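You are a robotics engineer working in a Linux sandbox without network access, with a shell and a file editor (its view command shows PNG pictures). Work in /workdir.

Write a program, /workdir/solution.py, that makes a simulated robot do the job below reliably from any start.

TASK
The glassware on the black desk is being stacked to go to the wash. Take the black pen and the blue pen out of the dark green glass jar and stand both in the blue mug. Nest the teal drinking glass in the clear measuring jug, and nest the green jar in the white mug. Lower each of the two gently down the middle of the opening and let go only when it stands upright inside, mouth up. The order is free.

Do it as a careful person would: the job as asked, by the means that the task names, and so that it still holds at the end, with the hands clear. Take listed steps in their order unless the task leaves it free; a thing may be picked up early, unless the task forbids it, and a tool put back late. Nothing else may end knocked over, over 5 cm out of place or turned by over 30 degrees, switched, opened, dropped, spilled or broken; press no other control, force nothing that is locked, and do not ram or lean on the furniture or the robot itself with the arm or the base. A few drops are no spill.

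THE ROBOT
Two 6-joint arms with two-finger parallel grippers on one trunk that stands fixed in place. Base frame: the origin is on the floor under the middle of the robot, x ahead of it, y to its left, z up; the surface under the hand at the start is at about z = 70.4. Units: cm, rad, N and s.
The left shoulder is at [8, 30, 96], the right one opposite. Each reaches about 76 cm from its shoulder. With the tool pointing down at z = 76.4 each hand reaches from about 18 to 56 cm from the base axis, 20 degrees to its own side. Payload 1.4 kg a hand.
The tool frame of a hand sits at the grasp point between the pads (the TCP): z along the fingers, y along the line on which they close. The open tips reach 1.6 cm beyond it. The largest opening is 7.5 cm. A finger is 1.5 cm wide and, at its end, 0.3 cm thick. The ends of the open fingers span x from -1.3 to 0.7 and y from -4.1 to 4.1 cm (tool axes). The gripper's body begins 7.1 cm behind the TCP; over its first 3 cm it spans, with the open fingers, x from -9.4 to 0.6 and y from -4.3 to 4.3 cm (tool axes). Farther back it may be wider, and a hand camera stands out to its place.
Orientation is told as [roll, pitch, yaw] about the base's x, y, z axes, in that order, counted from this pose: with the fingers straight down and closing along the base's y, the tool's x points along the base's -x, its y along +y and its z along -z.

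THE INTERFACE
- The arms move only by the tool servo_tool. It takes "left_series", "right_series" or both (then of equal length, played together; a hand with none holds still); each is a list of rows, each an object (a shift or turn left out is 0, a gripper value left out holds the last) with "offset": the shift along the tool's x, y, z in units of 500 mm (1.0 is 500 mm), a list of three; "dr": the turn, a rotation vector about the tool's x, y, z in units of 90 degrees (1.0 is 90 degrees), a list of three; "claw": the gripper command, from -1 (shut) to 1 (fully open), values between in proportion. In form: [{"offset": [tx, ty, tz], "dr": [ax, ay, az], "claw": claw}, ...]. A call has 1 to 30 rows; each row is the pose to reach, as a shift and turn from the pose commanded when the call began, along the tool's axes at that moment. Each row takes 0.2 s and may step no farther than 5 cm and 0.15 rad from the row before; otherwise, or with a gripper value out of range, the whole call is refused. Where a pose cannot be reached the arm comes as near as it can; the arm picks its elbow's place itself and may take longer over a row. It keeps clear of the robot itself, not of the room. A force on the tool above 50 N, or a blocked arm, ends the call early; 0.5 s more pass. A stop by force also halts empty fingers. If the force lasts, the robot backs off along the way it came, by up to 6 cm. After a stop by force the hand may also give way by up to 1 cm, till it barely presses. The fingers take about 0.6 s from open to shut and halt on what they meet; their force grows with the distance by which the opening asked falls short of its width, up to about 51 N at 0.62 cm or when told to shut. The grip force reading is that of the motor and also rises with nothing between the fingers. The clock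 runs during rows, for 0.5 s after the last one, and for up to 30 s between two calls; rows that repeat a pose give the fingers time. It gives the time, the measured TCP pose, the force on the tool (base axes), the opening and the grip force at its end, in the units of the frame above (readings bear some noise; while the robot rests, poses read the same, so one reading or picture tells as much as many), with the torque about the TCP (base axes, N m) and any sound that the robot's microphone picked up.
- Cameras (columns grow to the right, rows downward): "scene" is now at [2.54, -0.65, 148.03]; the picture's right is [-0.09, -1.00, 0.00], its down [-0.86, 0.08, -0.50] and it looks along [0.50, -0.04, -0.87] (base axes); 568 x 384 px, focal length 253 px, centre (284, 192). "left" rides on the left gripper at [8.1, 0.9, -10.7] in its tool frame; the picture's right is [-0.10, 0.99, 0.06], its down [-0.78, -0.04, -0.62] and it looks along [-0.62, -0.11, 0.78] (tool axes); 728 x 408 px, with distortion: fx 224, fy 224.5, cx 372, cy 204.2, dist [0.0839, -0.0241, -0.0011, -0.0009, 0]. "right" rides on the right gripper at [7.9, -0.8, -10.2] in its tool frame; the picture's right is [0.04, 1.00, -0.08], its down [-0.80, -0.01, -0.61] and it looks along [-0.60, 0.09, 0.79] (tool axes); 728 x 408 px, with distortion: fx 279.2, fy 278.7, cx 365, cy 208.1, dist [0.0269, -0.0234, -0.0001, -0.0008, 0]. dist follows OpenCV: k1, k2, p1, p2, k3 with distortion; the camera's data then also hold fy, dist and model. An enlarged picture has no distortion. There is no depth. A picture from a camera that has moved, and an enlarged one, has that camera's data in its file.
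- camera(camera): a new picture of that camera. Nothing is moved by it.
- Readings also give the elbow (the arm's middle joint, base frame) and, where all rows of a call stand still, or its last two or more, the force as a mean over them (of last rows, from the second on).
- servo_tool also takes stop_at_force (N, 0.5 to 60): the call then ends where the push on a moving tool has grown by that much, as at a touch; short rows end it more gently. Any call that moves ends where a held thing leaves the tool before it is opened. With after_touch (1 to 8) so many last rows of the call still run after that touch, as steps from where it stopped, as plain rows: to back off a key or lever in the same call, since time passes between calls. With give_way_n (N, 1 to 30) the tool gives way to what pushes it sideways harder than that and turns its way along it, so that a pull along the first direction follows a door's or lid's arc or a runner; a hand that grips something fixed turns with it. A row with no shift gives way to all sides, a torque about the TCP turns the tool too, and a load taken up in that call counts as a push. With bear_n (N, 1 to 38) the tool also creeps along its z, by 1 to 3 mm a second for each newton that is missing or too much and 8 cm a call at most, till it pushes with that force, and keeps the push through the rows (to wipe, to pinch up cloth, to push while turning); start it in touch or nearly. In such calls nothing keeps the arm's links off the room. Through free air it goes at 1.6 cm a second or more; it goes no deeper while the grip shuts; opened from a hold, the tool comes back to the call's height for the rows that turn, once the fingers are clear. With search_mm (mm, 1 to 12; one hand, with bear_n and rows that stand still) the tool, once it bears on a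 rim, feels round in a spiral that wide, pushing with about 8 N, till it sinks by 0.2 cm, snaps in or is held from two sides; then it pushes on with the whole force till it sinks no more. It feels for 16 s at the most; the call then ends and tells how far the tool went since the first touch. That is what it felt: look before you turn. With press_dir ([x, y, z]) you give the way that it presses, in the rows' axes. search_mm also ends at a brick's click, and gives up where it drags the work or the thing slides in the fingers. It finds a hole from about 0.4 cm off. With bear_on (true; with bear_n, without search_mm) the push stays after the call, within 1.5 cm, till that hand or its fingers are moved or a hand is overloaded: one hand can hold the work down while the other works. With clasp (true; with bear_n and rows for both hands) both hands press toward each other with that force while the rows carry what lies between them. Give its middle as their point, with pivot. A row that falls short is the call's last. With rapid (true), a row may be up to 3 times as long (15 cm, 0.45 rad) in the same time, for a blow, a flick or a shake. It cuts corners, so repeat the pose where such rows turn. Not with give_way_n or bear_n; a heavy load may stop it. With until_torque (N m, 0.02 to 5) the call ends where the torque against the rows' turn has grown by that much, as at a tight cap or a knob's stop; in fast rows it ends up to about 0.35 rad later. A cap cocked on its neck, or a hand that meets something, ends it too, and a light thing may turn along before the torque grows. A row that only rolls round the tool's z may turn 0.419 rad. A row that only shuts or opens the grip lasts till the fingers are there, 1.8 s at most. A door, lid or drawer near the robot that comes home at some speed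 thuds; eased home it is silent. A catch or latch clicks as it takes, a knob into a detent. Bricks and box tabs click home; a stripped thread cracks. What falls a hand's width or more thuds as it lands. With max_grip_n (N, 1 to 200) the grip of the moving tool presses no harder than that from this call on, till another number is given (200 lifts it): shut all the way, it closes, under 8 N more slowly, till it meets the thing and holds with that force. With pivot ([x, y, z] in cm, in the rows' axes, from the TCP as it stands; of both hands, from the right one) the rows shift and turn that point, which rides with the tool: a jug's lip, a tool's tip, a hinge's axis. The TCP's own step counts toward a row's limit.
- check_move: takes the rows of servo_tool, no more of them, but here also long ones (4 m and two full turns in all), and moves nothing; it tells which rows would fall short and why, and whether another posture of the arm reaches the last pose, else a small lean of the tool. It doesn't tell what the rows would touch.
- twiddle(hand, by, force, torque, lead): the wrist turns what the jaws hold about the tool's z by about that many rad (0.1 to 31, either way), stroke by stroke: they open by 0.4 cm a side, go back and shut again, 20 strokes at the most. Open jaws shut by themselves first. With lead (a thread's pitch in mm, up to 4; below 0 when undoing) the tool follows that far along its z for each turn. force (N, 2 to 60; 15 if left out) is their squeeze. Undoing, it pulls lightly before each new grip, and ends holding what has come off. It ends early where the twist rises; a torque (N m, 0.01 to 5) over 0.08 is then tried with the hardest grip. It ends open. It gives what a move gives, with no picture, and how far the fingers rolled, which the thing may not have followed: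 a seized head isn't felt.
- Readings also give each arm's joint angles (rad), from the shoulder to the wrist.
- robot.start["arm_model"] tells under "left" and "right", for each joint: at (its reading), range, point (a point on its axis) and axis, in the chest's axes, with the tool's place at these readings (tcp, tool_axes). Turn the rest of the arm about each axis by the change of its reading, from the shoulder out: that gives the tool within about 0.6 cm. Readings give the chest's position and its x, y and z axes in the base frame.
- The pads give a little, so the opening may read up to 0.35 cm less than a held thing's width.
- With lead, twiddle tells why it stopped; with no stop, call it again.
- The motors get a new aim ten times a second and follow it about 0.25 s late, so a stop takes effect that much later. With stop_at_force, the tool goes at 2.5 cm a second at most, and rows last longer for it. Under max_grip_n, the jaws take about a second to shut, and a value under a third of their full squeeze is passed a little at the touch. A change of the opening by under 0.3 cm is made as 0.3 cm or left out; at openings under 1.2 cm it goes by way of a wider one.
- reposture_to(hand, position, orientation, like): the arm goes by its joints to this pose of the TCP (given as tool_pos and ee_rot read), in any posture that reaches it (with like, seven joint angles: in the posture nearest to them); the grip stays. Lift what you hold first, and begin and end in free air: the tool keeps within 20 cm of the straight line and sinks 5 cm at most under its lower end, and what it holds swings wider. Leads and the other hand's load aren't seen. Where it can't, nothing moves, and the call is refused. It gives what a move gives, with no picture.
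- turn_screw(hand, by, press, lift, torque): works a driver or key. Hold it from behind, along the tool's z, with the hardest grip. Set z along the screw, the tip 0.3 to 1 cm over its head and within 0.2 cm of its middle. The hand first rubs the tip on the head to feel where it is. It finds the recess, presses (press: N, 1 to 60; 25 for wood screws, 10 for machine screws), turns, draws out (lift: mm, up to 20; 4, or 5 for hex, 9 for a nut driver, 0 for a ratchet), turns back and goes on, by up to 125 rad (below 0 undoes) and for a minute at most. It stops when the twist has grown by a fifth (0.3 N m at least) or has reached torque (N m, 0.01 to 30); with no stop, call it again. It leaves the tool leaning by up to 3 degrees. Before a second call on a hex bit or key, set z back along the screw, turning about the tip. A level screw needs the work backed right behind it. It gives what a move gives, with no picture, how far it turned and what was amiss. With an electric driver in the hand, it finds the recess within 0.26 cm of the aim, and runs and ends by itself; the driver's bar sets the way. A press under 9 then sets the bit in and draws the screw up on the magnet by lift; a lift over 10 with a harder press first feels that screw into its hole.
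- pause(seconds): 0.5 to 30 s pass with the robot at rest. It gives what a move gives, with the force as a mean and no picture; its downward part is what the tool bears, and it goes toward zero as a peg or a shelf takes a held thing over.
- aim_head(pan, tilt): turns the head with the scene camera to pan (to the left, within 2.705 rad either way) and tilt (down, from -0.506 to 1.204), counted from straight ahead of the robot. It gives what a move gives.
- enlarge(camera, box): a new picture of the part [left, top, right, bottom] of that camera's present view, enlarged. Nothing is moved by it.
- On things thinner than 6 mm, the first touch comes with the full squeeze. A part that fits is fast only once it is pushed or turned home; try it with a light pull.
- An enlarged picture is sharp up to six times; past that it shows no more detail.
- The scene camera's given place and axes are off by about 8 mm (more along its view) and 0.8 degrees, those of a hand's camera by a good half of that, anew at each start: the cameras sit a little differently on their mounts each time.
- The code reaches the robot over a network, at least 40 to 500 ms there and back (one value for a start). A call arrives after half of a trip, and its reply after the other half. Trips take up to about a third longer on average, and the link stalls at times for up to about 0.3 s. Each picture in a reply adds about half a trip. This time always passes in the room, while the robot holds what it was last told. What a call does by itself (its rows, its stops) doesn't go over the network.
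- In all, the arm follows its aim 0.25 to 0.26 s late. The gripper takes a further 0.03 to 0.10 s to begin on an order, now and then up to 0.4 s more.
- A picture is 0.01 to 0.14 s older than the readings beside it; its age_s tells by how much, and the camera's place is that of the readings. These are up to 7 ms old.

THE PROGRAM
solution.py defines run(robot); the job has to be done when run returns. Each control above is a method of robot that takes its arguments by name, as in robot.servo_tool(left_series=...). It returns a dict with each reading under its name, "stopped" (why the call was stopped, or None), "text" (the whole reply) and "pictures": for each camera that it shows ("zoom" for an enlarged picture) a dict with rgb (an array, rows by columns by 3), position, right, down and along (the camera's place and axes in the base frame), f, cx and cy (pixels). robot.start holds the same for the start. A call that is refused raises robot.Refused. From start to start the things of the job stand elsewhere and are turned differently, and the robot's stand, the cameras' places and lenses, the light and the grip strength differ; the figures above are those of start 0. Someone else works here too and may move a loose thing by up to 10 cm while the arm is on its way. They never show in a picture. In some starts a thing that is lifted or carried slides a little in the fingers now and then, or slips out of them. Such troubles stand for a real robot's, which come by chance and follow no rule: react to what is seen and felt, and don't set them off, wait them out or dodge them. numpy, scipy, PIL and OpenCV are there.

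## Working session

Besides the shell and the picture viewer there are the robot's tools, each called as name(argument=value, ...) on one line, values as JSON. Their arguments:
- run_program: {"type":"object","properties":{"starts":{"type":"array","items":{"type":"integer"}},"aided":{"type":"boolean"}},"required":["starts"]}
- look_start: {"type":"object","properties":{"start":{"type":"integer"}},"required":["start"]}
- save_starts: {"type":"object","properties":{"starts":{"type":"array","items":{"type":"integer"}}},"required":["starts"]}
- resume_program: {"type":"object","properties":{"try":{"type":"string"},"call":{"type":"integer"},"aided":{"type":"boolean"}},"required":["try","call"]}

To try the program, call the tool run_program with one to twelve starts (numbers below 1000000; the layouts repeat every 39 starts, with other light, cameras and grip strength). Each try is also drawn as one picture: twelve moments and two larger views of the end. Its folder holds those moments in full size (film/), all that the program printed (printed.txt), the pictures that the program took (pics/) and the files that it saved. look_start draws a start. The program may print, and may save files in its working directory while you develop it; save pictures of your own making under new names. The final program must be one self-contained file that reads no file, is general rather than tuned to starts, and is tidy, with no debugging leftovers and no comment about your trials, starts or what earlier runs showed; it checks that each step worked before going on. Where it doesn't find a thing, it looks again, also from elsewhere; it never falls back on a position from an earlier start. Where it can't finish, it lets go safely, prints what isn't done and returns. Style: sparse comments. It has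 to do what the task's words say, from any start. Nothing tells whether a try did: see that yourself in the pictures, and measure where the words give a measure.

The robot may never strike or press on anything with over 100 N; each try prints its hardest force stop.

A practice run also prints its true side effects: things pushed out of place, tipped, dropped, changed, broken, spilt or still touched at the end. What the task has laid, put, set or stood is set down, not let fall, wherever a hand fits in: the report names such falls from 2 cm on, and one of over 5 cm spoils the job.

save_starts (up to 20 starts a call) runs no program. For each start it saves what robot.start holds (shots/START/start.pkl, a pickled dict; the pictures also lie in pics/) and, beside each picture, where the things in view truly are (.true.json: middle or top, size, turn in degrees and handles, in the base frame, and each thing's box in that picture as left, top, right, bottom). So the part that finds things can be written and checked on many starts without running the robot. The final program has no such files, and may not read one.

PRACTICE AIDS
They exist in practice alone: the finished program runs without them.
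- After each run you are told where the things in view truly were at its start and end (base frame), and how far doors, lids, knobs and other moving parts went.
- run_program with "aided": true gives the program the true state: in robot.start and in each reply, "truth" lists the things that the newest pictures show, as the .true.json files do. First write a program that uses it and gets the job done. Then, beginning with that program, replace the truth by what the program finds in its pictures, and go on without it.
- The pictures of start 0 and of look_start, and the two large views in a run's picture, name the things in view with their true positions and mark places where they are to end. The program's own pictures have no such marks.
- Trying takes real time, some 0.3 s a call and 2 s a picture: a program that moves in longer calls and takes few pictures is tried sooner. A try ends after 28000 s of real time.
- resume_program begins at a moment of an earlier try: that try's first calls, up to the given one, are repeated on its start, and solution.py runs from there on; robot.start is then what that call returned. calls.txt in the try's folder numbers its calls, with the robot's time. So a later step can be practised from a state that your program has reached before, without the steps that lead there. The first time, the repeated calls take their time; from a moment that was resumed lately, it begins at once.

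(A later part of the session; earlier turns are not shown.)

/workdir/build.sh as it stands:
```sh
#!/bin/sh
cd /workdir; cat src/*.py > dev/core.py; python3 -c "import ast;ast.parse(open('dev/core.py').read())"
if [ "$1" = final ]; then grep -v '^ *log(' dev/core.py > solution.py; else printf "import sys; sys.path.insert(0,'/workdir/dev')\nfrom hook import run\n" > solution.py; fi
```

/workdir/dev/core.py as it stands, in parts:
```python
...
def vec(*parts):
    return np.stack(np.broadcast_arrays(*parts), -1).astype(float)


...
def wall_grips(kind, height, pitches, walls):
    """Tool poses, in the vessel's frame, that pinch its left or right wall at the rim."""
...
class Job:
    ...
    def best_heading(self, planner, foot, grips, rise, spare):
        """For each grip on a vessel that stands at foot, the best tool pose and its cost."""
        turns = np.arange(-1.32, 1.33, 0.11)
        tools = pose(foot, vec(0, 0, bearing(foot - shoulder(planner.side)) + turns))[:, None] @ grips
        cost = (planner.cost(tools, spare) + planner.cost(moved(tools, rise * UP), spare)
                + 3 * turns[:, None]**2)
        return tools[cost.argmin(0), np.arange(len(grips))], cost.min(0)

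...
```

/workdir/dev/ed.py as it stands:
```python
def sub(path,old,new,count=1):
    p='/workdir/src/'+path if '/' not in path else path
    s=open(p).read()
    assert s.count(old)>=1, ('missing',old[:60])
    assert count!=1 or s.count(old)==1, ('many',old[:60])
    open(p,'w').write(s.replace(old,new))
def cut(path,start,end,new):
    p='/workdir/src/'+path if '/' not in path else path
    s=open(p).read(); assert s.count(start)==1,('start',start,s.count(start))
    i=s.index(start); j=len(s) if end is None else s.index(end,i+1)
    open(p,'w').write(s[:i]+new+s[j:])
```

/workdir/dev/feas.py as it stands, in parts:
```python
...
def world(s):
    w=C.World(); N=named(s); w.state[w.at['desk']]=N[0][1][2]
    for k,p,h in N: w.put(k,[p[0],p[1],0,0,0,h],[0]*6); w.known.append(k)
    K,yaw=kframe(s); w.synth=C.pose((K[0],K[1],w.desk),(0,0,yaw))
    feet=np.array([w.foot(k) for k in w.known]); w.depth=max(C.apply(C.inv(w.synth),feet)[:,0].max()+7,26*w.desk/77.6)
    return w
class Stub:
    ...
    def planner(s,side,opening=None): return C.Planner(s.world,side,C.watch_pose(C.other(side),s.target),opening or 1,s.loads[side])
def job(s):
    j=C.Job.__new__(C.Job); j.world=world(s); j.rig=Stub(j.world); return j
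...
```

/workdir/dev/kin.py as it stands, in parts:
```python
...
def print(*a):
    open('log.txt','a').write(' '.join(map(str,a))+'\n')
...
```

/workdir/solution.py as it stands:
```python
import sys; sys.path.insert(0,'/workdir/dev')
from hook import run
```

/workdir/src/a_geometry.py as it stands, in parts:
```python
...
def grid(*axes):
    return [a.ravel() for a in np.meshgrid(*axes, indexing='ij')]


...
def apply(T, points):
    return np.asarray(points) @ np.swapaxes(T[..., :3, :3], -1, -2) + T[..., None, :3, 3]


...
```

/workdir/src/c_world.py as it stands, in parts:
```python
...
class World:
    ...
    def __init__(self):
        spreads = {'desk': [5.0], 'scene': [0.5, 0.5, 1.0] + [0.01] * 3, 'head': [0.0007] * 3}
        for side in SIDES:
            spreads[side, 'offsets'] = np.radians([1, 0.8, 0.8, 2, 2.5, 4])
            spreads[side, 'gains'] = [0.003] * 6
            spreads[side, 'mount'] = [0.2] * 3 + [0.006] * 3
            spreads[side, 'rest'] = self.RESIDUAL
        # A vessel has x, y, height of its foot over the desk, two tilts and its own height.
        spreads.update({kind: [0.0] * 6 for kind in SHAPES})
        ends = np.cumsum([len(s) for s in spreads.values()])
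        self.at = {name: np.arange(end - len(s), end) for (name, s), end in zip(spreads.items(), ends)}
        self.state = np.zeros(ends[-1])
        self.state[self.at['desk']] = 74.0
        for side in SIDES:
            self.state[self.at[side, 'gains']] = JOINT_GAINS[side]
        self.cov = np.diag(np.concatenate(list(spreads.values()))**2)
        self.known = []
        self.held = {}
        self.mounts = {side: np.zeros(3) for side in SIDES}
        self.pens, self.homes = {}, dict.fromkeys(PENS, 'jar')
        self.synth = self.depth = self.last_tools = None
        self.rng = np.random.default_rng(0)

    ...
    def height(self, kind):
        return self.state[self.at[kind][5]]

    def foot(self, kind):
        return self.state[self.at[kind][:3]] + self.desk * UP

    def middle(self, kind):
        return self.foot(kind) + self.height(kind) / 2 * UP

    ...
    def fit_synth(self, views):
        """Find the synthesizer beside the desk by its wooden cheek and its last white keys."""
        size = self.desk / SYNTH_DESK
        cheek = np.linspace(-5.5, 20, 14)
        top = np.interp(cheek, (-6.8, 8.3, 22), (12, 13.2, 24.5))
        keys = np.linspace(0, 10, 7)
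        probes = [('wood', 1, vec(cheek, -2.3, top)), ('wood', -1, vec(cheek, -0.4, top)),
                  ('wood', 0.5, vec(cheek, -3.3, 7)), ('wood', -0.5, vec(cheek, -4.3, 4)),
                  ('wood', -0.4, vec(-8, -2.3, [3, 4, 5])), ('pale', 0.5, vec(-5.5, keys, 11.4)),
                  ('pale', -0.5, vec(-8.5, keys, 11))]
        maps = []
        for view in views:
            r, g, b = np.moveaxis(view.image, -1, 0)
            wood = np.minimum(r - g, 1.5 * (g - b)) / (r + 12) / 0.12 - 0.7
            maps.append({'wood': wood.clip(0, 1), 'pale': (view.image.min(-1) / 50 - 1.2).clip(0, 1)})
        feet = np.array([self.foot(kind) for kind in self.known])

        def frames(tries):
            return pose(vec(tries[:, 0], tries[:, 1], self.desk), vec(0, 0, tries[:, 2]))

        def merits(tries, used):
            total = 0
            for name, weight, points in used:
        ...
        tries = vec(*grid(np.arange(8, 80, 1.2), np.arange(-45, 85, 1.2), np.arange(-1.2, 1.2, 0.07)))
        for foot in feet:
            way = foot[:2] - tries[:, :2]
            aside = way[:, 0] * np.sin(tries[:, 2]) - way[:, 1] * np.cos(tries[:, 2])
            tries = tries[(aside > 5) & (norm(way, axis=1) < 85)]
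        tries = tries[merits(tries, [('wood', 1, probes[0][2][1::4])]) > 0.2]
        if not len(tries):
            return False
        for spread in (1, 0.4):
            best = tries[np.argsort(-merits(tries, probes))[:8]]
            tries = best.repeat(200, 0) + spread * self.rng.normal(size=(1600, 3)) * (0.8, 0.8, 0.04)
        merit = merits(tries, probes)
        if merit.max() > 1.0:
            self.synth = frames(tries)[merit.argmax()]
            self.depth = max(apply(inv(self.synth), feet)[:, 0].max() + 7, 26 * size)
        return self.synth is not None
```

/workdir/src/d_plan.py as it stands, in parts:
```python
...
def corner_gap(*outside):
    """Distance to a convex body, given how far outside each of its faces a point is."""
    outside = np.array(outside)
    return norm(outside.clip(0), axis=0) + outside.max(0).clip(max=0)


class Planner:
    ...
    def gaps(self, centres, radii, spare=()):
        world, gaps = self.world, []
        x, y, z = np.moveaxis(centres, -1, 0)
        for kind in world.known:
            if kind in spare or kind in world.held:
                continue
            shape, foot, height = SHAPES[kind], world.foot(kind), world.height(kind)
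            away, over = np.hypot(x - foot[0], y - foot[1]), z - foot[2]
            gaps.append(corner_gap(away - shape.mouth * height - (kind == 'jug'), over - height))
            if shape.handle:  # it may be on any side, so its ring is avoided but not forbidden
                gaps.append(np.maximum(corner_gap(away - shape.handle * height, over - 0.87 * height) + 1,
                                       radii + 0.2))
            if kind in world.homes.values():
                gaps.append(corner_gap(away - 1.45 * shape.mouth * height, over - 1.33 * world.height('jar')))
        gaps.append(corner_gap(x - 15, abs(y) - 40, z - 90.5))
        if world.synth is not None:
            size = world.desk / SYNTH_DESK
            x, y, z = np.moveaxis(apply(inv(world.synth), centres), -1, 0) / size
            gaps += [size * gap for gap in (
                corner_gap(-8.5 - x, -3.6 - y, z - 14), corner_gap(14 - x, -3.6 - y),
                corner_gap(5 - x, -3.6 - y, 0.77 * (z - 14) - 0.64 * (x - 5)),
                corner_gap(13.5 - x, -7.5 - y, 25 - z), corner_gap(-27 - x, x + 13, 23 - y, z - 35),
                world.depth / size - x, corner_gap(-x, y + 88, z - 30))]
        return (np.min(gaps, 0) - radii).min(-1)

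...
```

View /workdir/v/m.png

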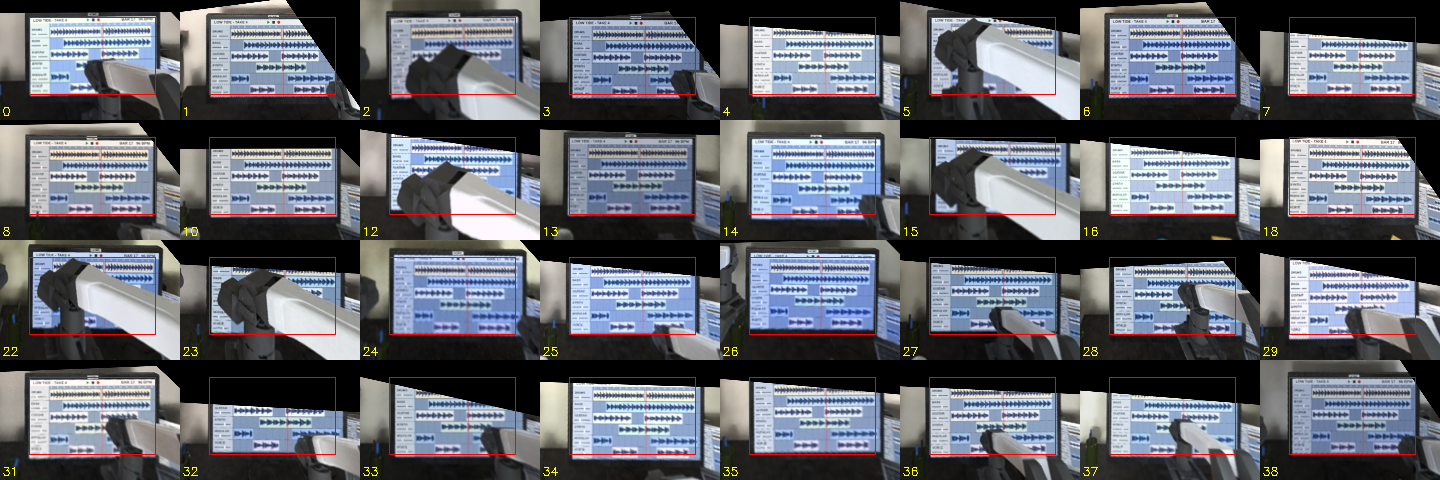

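```bash
cd /workdir/dev; python3 - <<'E'
from ed import *
cut('d_plan.py',"            gaps += [size * gap for gap in (","        return (np.min(gaps, 0)","""            gaps += [size * corner_gap(*faces) for faces in (
                (-8.5 - x, -3.6 - y, z - 14),  # keyboard
                (5 - x, -3.6 - y, 0.77 * (z - 14) - 0.64 * (x - 5)),  # sloping panel
                (13 - x, -7.5 - y, 25 - z),  # case on top
                (-27 - x, x + 13, 23 - y, z - 35),  # guitar bag
                (26 - x, y + 27.8, 10 - z),  # monitor
                (-x, y + 88, z - 30))]  # laptop
""")
sub('c_world.py',"self.synth = self.depth = self.last_tools = None","self.synth = self.last_tools = None")
sub('c_world.py',"""            self.depth = max(apply(inv(self.synth), feet)[:, 0].max() + 7, 26 * size)
""","")
sub('c_world.py','''"""Find the synthesizer beside the desk by its wooden cheek and its last white keys."""''','''"""Place the furniture by the synthesizer's wooden cheek, its last keys and the screen."""''')
sub('c_world.py',"""                  ('pale', -0.5, vec(-8.5, keys, 11))]
""","""                  ('pale', -0.5, vec(-8.5, keys, 11))]
        for inset in (-1.1, -0.4, 0.4, 1.1):
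            weight = 0.3 * np.sign(inset)
            probes += [('pale', weight, vec(26.3, -30.1 - inset, np.linspace(15, 45, 8))),
                       ('pale', weight, vec(26.3, np.linspace(-33, -85, 10), 12.8 + inset))]
""")
sub('c_world.py',"for spread in (1, 0.4):","for spread in (1, 0.5, 0.2):")
sub('/workdir/dev/feas.py',"; w.depth=max(C.apply(C.inv(w.synth),feet)[:,0].max()+7,26*w.desk/77.6)","")
E
cd ..; sh build.sh; cd dev; cat > feas2.py <<'E'
from feas import *
for s in range(39):
    try: j=job(s); w=j.world; assert len(w.known)==5
    except Exception as e: continue
    j.rig.target=w.middle('jar'); w.homes=dict.fromkeys(C.PENS,'blue'); line=f"{s:2d} h{w.height('jar'):.1f} {C.apply(C.inv(w.synth),[w.foot('jar'),w.foot('blue')])[:,:2].ravel()//(w.desk/77.6)} {w.foot('jar').round(0)}"
    pitches,walls=C.grid(np.arange(0.1,1.51,0.05),(1,-1)); g=C.wall_grips('jar',w.height('jar'),pitches,walls)
    for side in C.SIDES:
        a=j.best_heading(j.rig.planner(side,3.2),w.foot('jar'),g,3,['jar'])[1]
        line+=f' | {side[0]} '+' '.join('%.2f'%pitches[a<t].min() if (a<t).any() else ' -  ' for t in(150,40,15))
    print(line)
E
python3 feas2.py
```

```text
 0 h11.2 [ 25. -15.  12. -28.] [71.  6. 70.] | l 0.95 0.95 1.00 | r  -    -    -  
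 1 h12.3 [ 27. -13.   3. -17.] [74. 38. 76.] | l 1.00 1.00 1.05 | r  -    -    -  
 2 h11.1 [ 17. -27.   2. -20.] [59.  9. 68.] | l 0.35 0.35 0.35 | r 0.75 0.75 0.80
 3 h11.2 [ 24. -12.   8. -25.] [66. 25. 71.] | l 0.50 0.55 0.60 | r  -    -    -  
 4 h12.1 [ 20. -34.   9. -20.] [67.  1. 80.] | l 0.95 1.00 1.05 | r 1.00 1.00 1.05
 5 h11.7 [ 29. -20.  10. -27.] [62.  8. 69.] | l 0.45 0.45 0.50 | r 0.85 0.85  -  
 6 h13.5 [ 30. -24.  11. -25.] [79. 24. 78.] | l 1.25 1.30 1.35 | r  -    -    -  
 7 h12.8 [ 28. -16.  10. -25.] [73. 21. 78.] | l 0.95 0.95 1.00 | r  -    -    -  
 8 h12.3 [ 20. -34.   4. -19.] [70.  2. 78.] | l 1.05 1.05 1.15 | r 1.15 1.15 1.20
10 h13.8 [ 28. -16.  17. -22.] [75. 20. 79.] | l 1.10 1.10  -   | r  -    -    -  
12 h12.0 [ 19. -16.   2. -25.] [64. 18. 70.] | l 0.45 0.45 0.50 | r  -    -    -  
13 h12.8 [ 17. -14.  17. -29.] [63. 14. 76.] | l 0.55 0.55 0.60 | r 1.15 1.15 1.20
14 h11.2 [ 34. -18.   6. -20.] [77. 22. 70.] | l 1.05 1.10 1.10 | r  -    -    -  
15 h11.4 [ 25. -15.   8. -15.] [64. 14. 69.] | l 0.75 0.90 1.10 | r 1.15 1.15 1.20
16 h12.0 [ 17. -13.   6. -24.] [44. 69. 78.] | l 0.35 0.35 0.40 | r  -    -    -  
18 h12.2 [ 13. -17.  -3. -14.] [64. 17. 77.] | l 0.55 0.55 0.70 | r 1.30 1.30  -  
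22 h12.0 [ 31. -21.   8. -21.] [63.  7. 68.] | l 0.55 0.55 0.60 | r 0.85 0.90  -  
23 h10.6 [ 25. -24.  10. -18.] [60. 10. 69.] | l 0.35 0.35 0.40 | r 0.80 0.85  -  
24 h11.7 [ 23. -26.  10. -22.] [67. 17. 69.] | l 0.75 0.75  -   | r  -    -    -  
25 h12.2 [ 29. -21.  14. -18.] [70. 15. 78.] | l  -    -    -   | r  -    -    -  
26 h11.8 [ 30. -24.  14. -16.] [54. 58. 71.] | l 0.25 0.25 0.30 | r  -    -    -  
27 h12.9 [ 30. -21.  12. -27.] [73.  9. 80.] | l 1.05 1.05 1.10 | r  -    -    -  
28 h11.6 [ 26. -12.  11. -18.] [62. 16. 70.] | l 0.40 0.40  -   | r 1.10 1.10 1.20
29 h12.6 [ 24. -19.  10. -21.] [71.  2. 72.] | l 1.05 1.10  -   | r 1.15 1.20  -  
31 h10.8 [ 23. -23.   6. -14.] [64.  7. 70.] | l 0.60 0.60 0.65 | r 0.90 0.90 0.90
32 h13.3 [ 22. -18.   8. -25.] [74. 16. 75.] | l 1.00 1.05 1.05 | r  -    -    -  
33 h11.3 [ 29. -22.  11. -23.] [72. 11. 70.] | l 0.90 0.95  -   | r  -    -    -  
34 h12.7 [ 21. -15.   9. -19.] [70.  9. 76.] | l  -    -    -   | r 1.40  -    -  
35 h10.8 [ 28. -17.   9. -25.] [49. 59. 71.] | l 0.10 0.10 0.15 | r  -    -    -  
36 h12.9 [ 28. -25.   8. -19.] [72.  2. 79.] | l 1.20 1.25 1.30 | r 1.30 1.35  -  
37 h12.1 [ 35. -20.   6. -18.] [74. 12. 77.] | l 1.05 1.05 1.05 | r  -    -    -  
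38 h10.7 [ 26. -17.  11. -17.] [74. 19. 70.] | l  -    -    -   | r  -    -    -  /workdir/dev/core.py:1175: RuntimeWarning: invalid value encountered in sqrt
  middle = (outer + np.sqrt(inner**2 - (back + front)**2 / 4)) / 2
```

```bash
cd /workdir && cat build.sh && wc -l src/*.py && cat src/a_geometry.py src/b_pictures.py
```

```text
#!/bin/sh
cd /workdir; cat src/*.py > dev/core.py; python3 -c "import ast;ast.parse(open('dev/core.py').read())"
if [ "$1" = final ]; then grep -v '^ *log(' dev/core.py > solution.py; else printf "import sys; sys.path.insert(0,'/workdir/dev')\nfrom hook import run\n" > solution.py; fi
  226 src/a_geometry.py
  160 src/b_pictures.py
  403 src/c_world.py
   89 src/d_plan.py
  281 src/e_rig.py
  260 src/g_job.py
 1419 total
"""Stack the glassware: pens into the blue mug, jar into the white mug, glass into the jug.

The outlines of the five vessels are fitted in every picture. One Kalman filter turns these fits
into the vessels' places and the errors of cameras and arms. Units: cm, rad, N. Poses are 4 x 4.
"""
from collections import namedtuple

import cv2
import numpy as np
from numpy.linalg import inv, norm
from scipy.spatial.transform import Rotation

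SIDES = {'left': 1, 'right': -1}
UP = np.array([0.0, 0.0, 1.0])
TOOL_DOWN = np.diag([-1.0, 1.0, -1.0, 1.0])
FULL_OPENING = 7.5
UPPER_ARM, FOREARM, WRIST_LINK = 26.4, 25.23, 7.4
JOINT_GAINS = {'left': np.radians([-0.32, 0.29, -0.05, -0.19, -0.36, -0.23]),  # true less read, per rad
               'right': np.radians([-0.3, 0.2, -0.05, -0.23, -0.2, -0.37])}
JOINT_PLAY = np.array([0.4, 2.6, 1.4, 1.2, 0.7, 0.7]) / 1e4  # from friction, per cm of reach
JOINT_SAG = np.array([0, 2.2, 2.2, 5, 5, 5]) / 1e4  # under a vessel, per cm of lever

# Proportions, as fractions of the vessel's own height; then the range of that height.
Shape = namedtuple('Shape', 'mouth lip foot heel wall floor handle low high')
SHAPES = {
    'glass': Shape(0.279, 0.008, 0.239, 0.022, 0.025, 0.075, 0.0, 10.5, 16.0),
    'blue': Shape(0.419, 0.014, 0.395, 0.044, 0.046, 0.105, 0.82, 7.8, 11.8),
    'jar': Shape(0.271, 0.015, 0.264, 0.019, 0.020, 0.075, 0.0, 9.8, 14.8),
    'white': Shape(0.421, 0.013, 0.402, 0.046, 0.046, 0.105, 0.82, 7.8, 11.8),
    'jug': Shape(0.407, 0.004, 0.321, 0.030, 0.020, 0.030, 0.70, 11.8, 17.8),
}
NAMES = {'glass': 'teal glass', 'blue': 'blue mug', 'jar': 'green jar', 'white': 'white mug',
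         'jug': 'measuring jug'}
PENS = ('blue pen', 'black pen')
PEN_LENGTH, PEN_RADIUS = 1.25, 0.04  # in jar heights
SYNTH_DESK = 77.6  # the synthesizer's measures hold for this desk height and scale with it


class Setback(Exception):
    """A step did not work as planned."""


class Stopped(Setback):
    """A move ended early."""


# ---------------------------------------------------------------------------------- geometry

def vec(*parts):
    return np.stack(np.broadcast_arrays(*parts), -1).astype(float)


def unit(v):
    return v / (norm(v, axis=-1, keepdims=True) + 1e-12)


def grid(*axes):
    return [a.ravel() for a in np.meshgrid(*axes, indexing='ij')]


def pose(shift=(0, 0, 0), turn=(0, 0, 0)):
    shift, turn = np.broadcast_arrays(np.asarray(shift, float), np.asarray(turn, float))
    out = np.tile(np.eye(4), shift.shape[:-1] + (1, 1))
    out[..., :3, 3] = shift
    out[..., :3, :3] = Rotation.from_rotvec(turn.reshape(-1, 3).copy()).as_matrix().reshape(
        turn.shape + (3,))
    return out


def turn_of(T):
    return Rotation.from_matrix(T[..., :3, :3].reshape(-1, 3, 3)).as_rotvec().reshape(
        T.shape[:-2] + (3,))


def moved(T, shift=(0, 0, 0), turn=(0, 0, 0)):
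    """T shifted, and turned about its own origin, in base axes."""
    out = pose(shift, turn) @ T
    out[..., :3, 3] = T[..., :3, 3] + shift
    return out


def difference(start, end):
    return end[..., :3, 3] - start[..., :3, 3], turn_of(end @ inv(start))


def between(start, end, parts):
    shift, turn = difference(start, end)
    parts = np.asarray(parts)[:, None]
    return moved(start[..., None, :, :], shift[..., None, :] * parts, turn[..., None, :] * parts)


def apply(T, points):
    return np.asarray(points) @ np.swapaxes(T[..., :3, :3], -1, -2) + T[..., None, :3, 3]


def leaning(axis):
    """The smallest turn that takes the vertical to this axis."""
    return unit(np.cross(UP, axis)) * np.arccos(np.clip(axis[..., 2:], -1, 1))


def tool_pose(place, heading, pitch):
    return pose(place, vec(0, 0, heading)) @ pose(turn=vec(0, -np.asarray(pitch), 0)) @ TOOL_DOWN


def bearing(v):
    return np.arctan2(v[..., 1], v[..., 0])


def level(angle):
    return vec(np.cos(angle), np.sin(angle), 0)


def along(ends, count):
    """Evenly spaced points on segments."""
    parts = (np.arange(count)[:, None] + 0.5) / count
    return ends[..., :1, :] * (1 - parts) + ends[..., 1:, :] * parts


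def segment_gap(points, ends):
    way = ends[1] - ends[0]
    part = np.clip((points - ends[0]) @ way / (way @ way), 0, 1)
    return norm(points - ends[0] - part[..., None] * way, axis=-1)


# -------------------------------------------------------------------------------------- arms

Posture = namedtuple('Posture', 'points axes angles room')


def other(side):
    return 'left' if side == 'right' else 'right'


def shoulder(side):
    return np.array([6.0, 30.0 * SIDES[side], 96.0])


def posture(side, T):
    """Joint points, axes and angles, and the room left before a joint or the reach runs out."""
    wrist = apply(T, [[-4.4, 0, -16.63]])[..., 0, :]
    swing = bearing(wrist - shoulder(side))
    out, across = level(swing), level(swing + np.pi / 2)

    def ray(angle):
        return out * np.sin(angle)[..., None] + UP * np.cos(angle)[..., None]

    x, y, z = (T[..., :3, i] for i in range(3))
    dip = np.arctan2((z * out).sum(-1), z[..., 2]) % (2 * np.pi)
    root, knuckle = shoulder(side) + 2 * out, wrist - WRIST_LINK * ray(dip)
    span = norm(knuckle - root, axis=-1)
    bend = np.arccos(np.clip((span**2 - UPPER_ARM**2 - FOREARM**2) / (2 * UPPER_ARM * FOREARM),
                             -1, 1))
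    lift = (np.arctan2(((knuckle - root) * out).sum(-1), (knuckle - root)[..., 2])
            - np.arctan2(FOREARM * np.sin(bend), UPPER_ARM + FOREARM * np.cos(bend)))
    top = ray(dip - np.pi / 2)
    yaw = np.arcsin(np.clip((z * across).sum(-1), -1, 1))
    roll = np.arctan2((y * top).sum(-1), -(x * top).sum(-1))
    room = np.min([(51.35 - span) / 6, 2.75 - bend, lift + 1.3, 1.8 - abs(swing),
                   1.52 - abs(dip - lift - bend - 0.24), 1.35 - abs(yaw), 2.0 - abs(roll),
                   (((wrist - root) * out).sum(-1) - 3) / 20], axis=0)
    points = np.stack([root - 2 * out, root, root + UPPER_ARM * ray(lift), knuckle,
                       wrist + 4 * top, wrist], -2)
    axes = np.stack([UP + 0 * out, across, across, across, top, z], -2)
    return Posture(points, axes, vec(swing, lift, bend - 1.5, dip - lift - bend, yaw, roll), room)


def jacobian(side, T):
    """Shift and turn of the tool, in a row for each joint."""
    points, axes = posture(side, T)[:2]
    return np.concatenate([np.cross(axes, T[..., None, :3, 3] - points), axes], -1)


def turned(side, T, steps):
    return moved(T, *np.split(steps @ jacobian(side, T), 2))


def joint_steps(side, start, end):
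    middle = between(start, end, [0.5])[0]
    return np.concatenate(difference(start, end)) @ np.linalg.pinv(jacobian(side, middle))


def finger_balls(opening):
    rows = [(0.3, 1.3, 0.3), (-0.6, 1.3, 0.3), (0.2, 0, 0.35), (-1.7, 0, 0.35), (0.1, -1.4, 0.45),
            (-1.4, -1.4, 0.45), (-3, -1.4, 0.45), (-0.2, -3, 0.8), (-2.2, -3, 0.8), (-4.3, -3, 0.8)]
    return np.array([(x, s * (opening / 2 + r), z, r) for x, z, r in rows for s in (1, -1)])


def body_balls(side, T, opening):
    """Centres and radii of balls that cover the hand behind its fingers, and the arm."""
    wide = max(opening / 2 + 0.5, 2.1)
    hand = np.array([(x, y, -6.6, 2.3) for x in (-1.4, -4.4, -7.5) for y in (-wide, wide)]
                    + [(-4.4, 0, -10.5, 3.1), (-4.4, 0, -13.5, 3.1), (-8.5, 0, -9.3, 2.0),
                       (1, 0, -12.2, 1.4), (4, 0, -12.2, 1.6), (8.2, 0.9 * SIDES[side], -12.2, 2.3)])
    joints = posture(side, T).points
    links = [joints[..., [i], :] + (joints[..., [i + 1], :] - joints[..., [i], :]) * t
             for i in (1, 2) for t in (0, 0.2, 0.4, 0.6, 0.8)][2:]
    centres = np.concatenate([apply(T, hand[:, :3])] + links + [joints[..., 3:, :]], -2)
    return centres, np.r_[hand[:, 3], 4, 4, 5, 5.5, 5, 4, 3.5, 3.5, 4, 4, 3.5]


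def finger_hulls(opening):
    corners = np.array([(0.5, 0, 1.6), (-0.9, 0, 1.6), (0.5, 0.3, 1.6), (0.5, 2.3, -4.6),
                        (0.5, 2.5, -7), (0.5, 0, -7), (-9, 0, -6.2), (-9, 2.5, -6.2)])
    rail = [(x, y, z) for x in (0.6, -9.4) for y in (-4.5, 4.5) for z in (-6.1, -13)]
    return [(corners + (0, opening / 2, 0)) * (1, s, 1) for s in (1, -1)] + [np.array(rail)]


def finger_edges(side):
    """Points and directions along the edges of the open fingers that their camera sees."""
    chain = [(-4.43, 0.19, -2.5), (-0.79, 0.05, 1.6), (0.46, 0.05, 1.6), (0.46, 0.3, 1.6),
             (0.46, 0.79, -1.3), (0.46, 2.21, -4.6), (0.46, 2.47, -6)]
    lines = [(a, b, n, s) for s in (1, -1) for a, b, n in zip(chain, chain[1:], (10, 3, 1, 6, 8, 4))]
    lines.append(((0.46, 0, -6.25), (0.46, 2.47, -6.25), 8, -SIDES[side]))
    points, ways = [], []
    for a, b, n, s in lines:
        a, b = (np.array([a, b]) + (0, FULL_OPENING / 2, 0)) * (1, s, 1)
        points += [a + (b - a) * (i + 0.5) / n for i in range(n)]
        ways += [unit(b - a)] * n
    return np.array(points), np.array(ways)


def read_pose(reading, side):
    turn = Rotation.from_euler('xyz', reading[side + '_ee_rot']).as_rotvec()
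    return pose(reading[side + '_tool_pos'], turn) @ TOOL_DOWN


# ---------------------------------------------------------------------------------- pictures

def likeness(kind, image):
    """About 1 on the vessel's colour and 0 elsewhere; for the pale ones, a brightness."""
    r, g, b = image[..., 0], image[..., 1], image[..., 2]
    if kind == 'glass':
        value = np.minimum(np.minimum(g, b) - r, 3.5 * (g - 0.6 * b)) / (g + 15) / 0.2 - 0.3
    elif kind == 'blue':
        value = np.minimum(b - g, 0.7 * (b - r)) / (b + 15) / 0.2 - 0.6
    elif kind == 'jar':
        value = np.minimum(g - b, 2.2 * g - 2 * r) / (g + 10) / 0.26 - 0.15
    else:
        return np.log(image.min(-1) + 12) / (0.8 if kind == 'white' else 0.3)
    return np.clip(value, 0, 1)


def sample(image, pixels, outside=None):
    flat = np.clip(pixels, -9, 4000).astype(np.float32).reshape(-1, pixels.shape[-2], 2)
    border = {'borderMode': cv2.BORDER_REPLICATE} if outside is None else {'borderValue': outside}
    parts = [cv2.remap(image, flat[i:i + 30000], None, cv2.INTER_LINEAR, **border)
             for i in range(0, len(flat), 30000)]
    return np.concatenate(parts).reshape(pixels.shape[:-1] + image.shape[2:])


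def outline(kind, eye, n=8):
    """Outline of a vessel of height 1 as seen from eye: points, normals, validity, part.

    The parts are 0 rim, 1 foot, 2 sides, 3 a mug's near lip.
    """
    shape = SHAPES[kind]
    eye = eye[..., None, :]
    slope, above = shape.mouth - shape.foot, eye[..., 2] > 1
    flank = np.arccos(np.clip((shape.foot + slope * eye[..., 2]) / norm(eye[..., :2], axis=-1),
                              -1, 1))
    rise, arc = (np.arange(n) + 0.5) / n, (np.arange(2 * n) + 0.5) / n - 1
    angle = bearing(eye) + np.concatenate(
        [np.where(above, np.pi + (np.pi - flank) * arc, flank * arc), flank * arc,
         flank + 0 * rise, 0 * rise - flank, 2.2 * rise - 1.1 + 0 * flank], -1)
    part = np.repeat([0, 1, 2, 3], [2 * n, 2 * n, 2 * n, n])
    high = np.r_[np.ones(2 * n), np.zeros(2 * n), rise, rise, np.ones(n)]
    rounding = shape.heel + high * (shape.lip - shape.heel)
    radius = shape.foot + high * slope - rounding
    if kind == 'blue':
        rounding[part == 3] *= -0.5
    cos, sin = np.cos(angle), np.sin(angle)
    points = core = vec(radius * cos, radius * sin, shape.heel + high * (1 - shape.lip - shape.heel))
    sign = np.where((part == 1) | above, 1, -1)[..., None]
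    for _ in range(2):
        normals = unit(np.where(part[:, None] == 2, vec(cos, sin, -slope),
                                sign * np.cross(vec(-sin, cos, 0), eye - points)))
        points = core + rounding[:, None] * normals
    lip_shows = (eye[..., 2] > 1.3) & (kind in ('blue', 'white'))
    return points, normals, (part == 0) | np.where(part == 3, lip_shows, flank > 0.5), part


def behind(kind, frame, eye, points):
    """Which points the vessel in this frame hides from eye."""
    back = inv(frame)
    start = apply(back, points)
    way = apply(back, [eye]) - start + 1e-9
    ends = np.sort([-start[..., 2] / way[..., 2], (1.02 - start[..., 2]) / way[..., 2]], 0).clip(0, 1)
    nearest = -(start * way)[..., :2].sum(-1) / (way[..., :2]**2).sum(-1)
    hit = start + np.clip(nearest, *ends)[..., None] * way
    out, shape = start + ends[1][..., None] * way, SHAPES[kind]
    inside = np.maximum(norm(start[..., :2], axis=-1), norm(out[..., :2], axis=-1)) < shape.mouth - 0.06
    return (ends[0] < ends[1]) & (norm(hit[..., :2], axis=-1) < shape.mouth + 0.02) & ~inside


class View:
    """A white-balanced pinhole picture, with the readings that go with it."""

    def __init__(self, camera, picture, reading):
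        self.camera, self.reading = camera, reading
        axes = np.stack([picture['right'], picture['down'], picture['along']], 1)
        self.told = self.pose = pose(picture['position'], Rotation.from_matrix(axes).as_rotvec())
        self.focal, self.centre = picture['f'], np.array([picture['cx'], picture['cy']]) - 0.5
        self.tools = {side: read_pose(reading, side) for side in SIDES}
        image = np.asarray(picture['rgb'], np.float32)
        small = cv2.resize(image, None, fx=0.25, fy=0.25, interpolation=cv2.INTER_AREA).reshape(-1, 3)
        shade, cast = small.mean(1), np.ones(3, np.float32)
        for tint in (0.5, 0.25):
            grey = (shade > 15) & (shade < 150) & (np.ptp(small / cast, axis=1) < tint * shade)
            if grey.any():
                cast = np.median(small[grey] / shade[grey, None], 0)
        self.image = cv2.GaussianBlur(image / cast, (0, 0), 0.7)
        self.covered = np.zeros(image.shape[:2], np.float32)
        self.maps, self.frames, self.matches = {}, {}, {}

    @property
    def eye(self):
        return self.pose[:3, 3]

    def project(self, points, camera_pose=None):
        T = self.pose if camera_pose is None else camera_pose
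        local = (points - T[..., None, :3, 3]) @ T[..., :3, :3]
        return self.centre + self.focal * local[..., :2] / np.maximum(local[..., 2:], 1e-3)

    def shows(self, pixels):
        return sample(self.covered, pixels, 1) < 0.5

    def colour(self, kind, pixels):
        if kind not in self.maps:
            self.maps[kind] = likeness(kind, self.image)
        return sample(self.maps[kind], pixels)

    def contrast(self, kind, part, pixels, outward):
        """How much more like the vessel the picture is inside an edge than outside."""
        def step(name):
            return self.colour(name, pixels - outward) - self.colour(name, pixels + outward)

        value = step(kind)
        if kind == 'blue':
            value = np.select([part == 0, part == 3], [np.maximum(value, step('white')), -value], value)
        return np.clip(value, -0.3, 1)

    def edges(self, trace, reach):
        """Distance along each normal to the vessel's edge, and how clear that edge is."""
        kind, _, part, pixels, normals, scale = trace
        steps = np.arange(-reach - 1, reach + 1.1, 0.5)
        line, tangents = pixels + steps[:, None, None] * normals, normals[:, ::-1] * (1, -1)
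        slope = norm(sum(s * np.sqrt(sample(self.image, line + 0.75 * s * normals + k * tangents) + 30)
                         for k in (-1.5, 0, 1.5) for s in (1, -1)), axis=-1)
        clear = self.contrast(kind, part, line, max(2.5, 0.22 * scale) * normals).clip(0)
        peak = (slope[1:-1] >= slope[:-2]) & (slope[1:-1] > slope[2:])
        merit = peak * (np.sqrt(slope) * clear / (1 + (steps[:, None] / reach)**2))[1:-1]
        i, j = merit.argmax(0) + 1, np.arange(len(pixels))
        a, b, c = slope[i - 1, j], slope[i, j], slope[i + 1, j]
        distance = steps[i] + 0.25 * np.clip((c - a) / (abs(2 * b - a - c) + 1e-6), -1, 1)
        return distance, clear[i, j] * (clear[i, j] > 0.2) * (merit.max(0) > 0)

    def pen_evidence(self, name, ends, radius):
        """For pens from foot to cap: the sum of what speaks for them, and the points that show."""
        points = along(ends, 22) + 0.045 * (ends[:, 1:] - ends[:, :1])
        aside = radius * unit(np.cross(ends[:, 1:] - ends[:, :1], ends[:, 1:] - self.eye))
        pixels = self.project(points)
        aside = self.project(points + aside) - pixels
        shown = self.shows(pixels)
        for kind, frame in self.frames.items():
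            if behind(kind, frame, self.eye, points[::len(points) // 60 + 1]).any():
                shown &= ~behind(kind, frame, self.eye, points)
        colours = np.array([sample(self.image, pixels + k * aside) for k in (-1.6, -0.5, 0.5, 1.6)])
        steps = norm(np.diff(np.log(colours + 20), axis=0), axis=-1)
        sides = (steps[::2] - 0.5 * steps[1] - 0.03).clip(0)
        sides /= sides + 0.12
        body = colours[1:3].mean(0)
        blue = likeness('blue', body)
        like = (1 - blue) * (1 - likeness('jar', body)) * np.clip(3 - body.mean(-1) / 50, 0, 1)
        if name == 'blue pen':
            like[:, 16:] = blue[:, 16:]
        value = like * (0.7 * sides.min(0) + 0.3 * sides.max(0)) - 0.7 * (1 - like)
        value[:, 16:] *= 1.5
        return (value * shown).sum(1), shown.sum(1)

    def edge_field(self):
        """Edge direction (doubled angle) times a saturating strength."""
        down, right = np.gradient(np.log(self.image.mean(2) + 10))
        return np.dstack([right**2 - down**2, 2 * right * down]) / (
            right**2 + down**2 + 0.04**2)[..., None]
```

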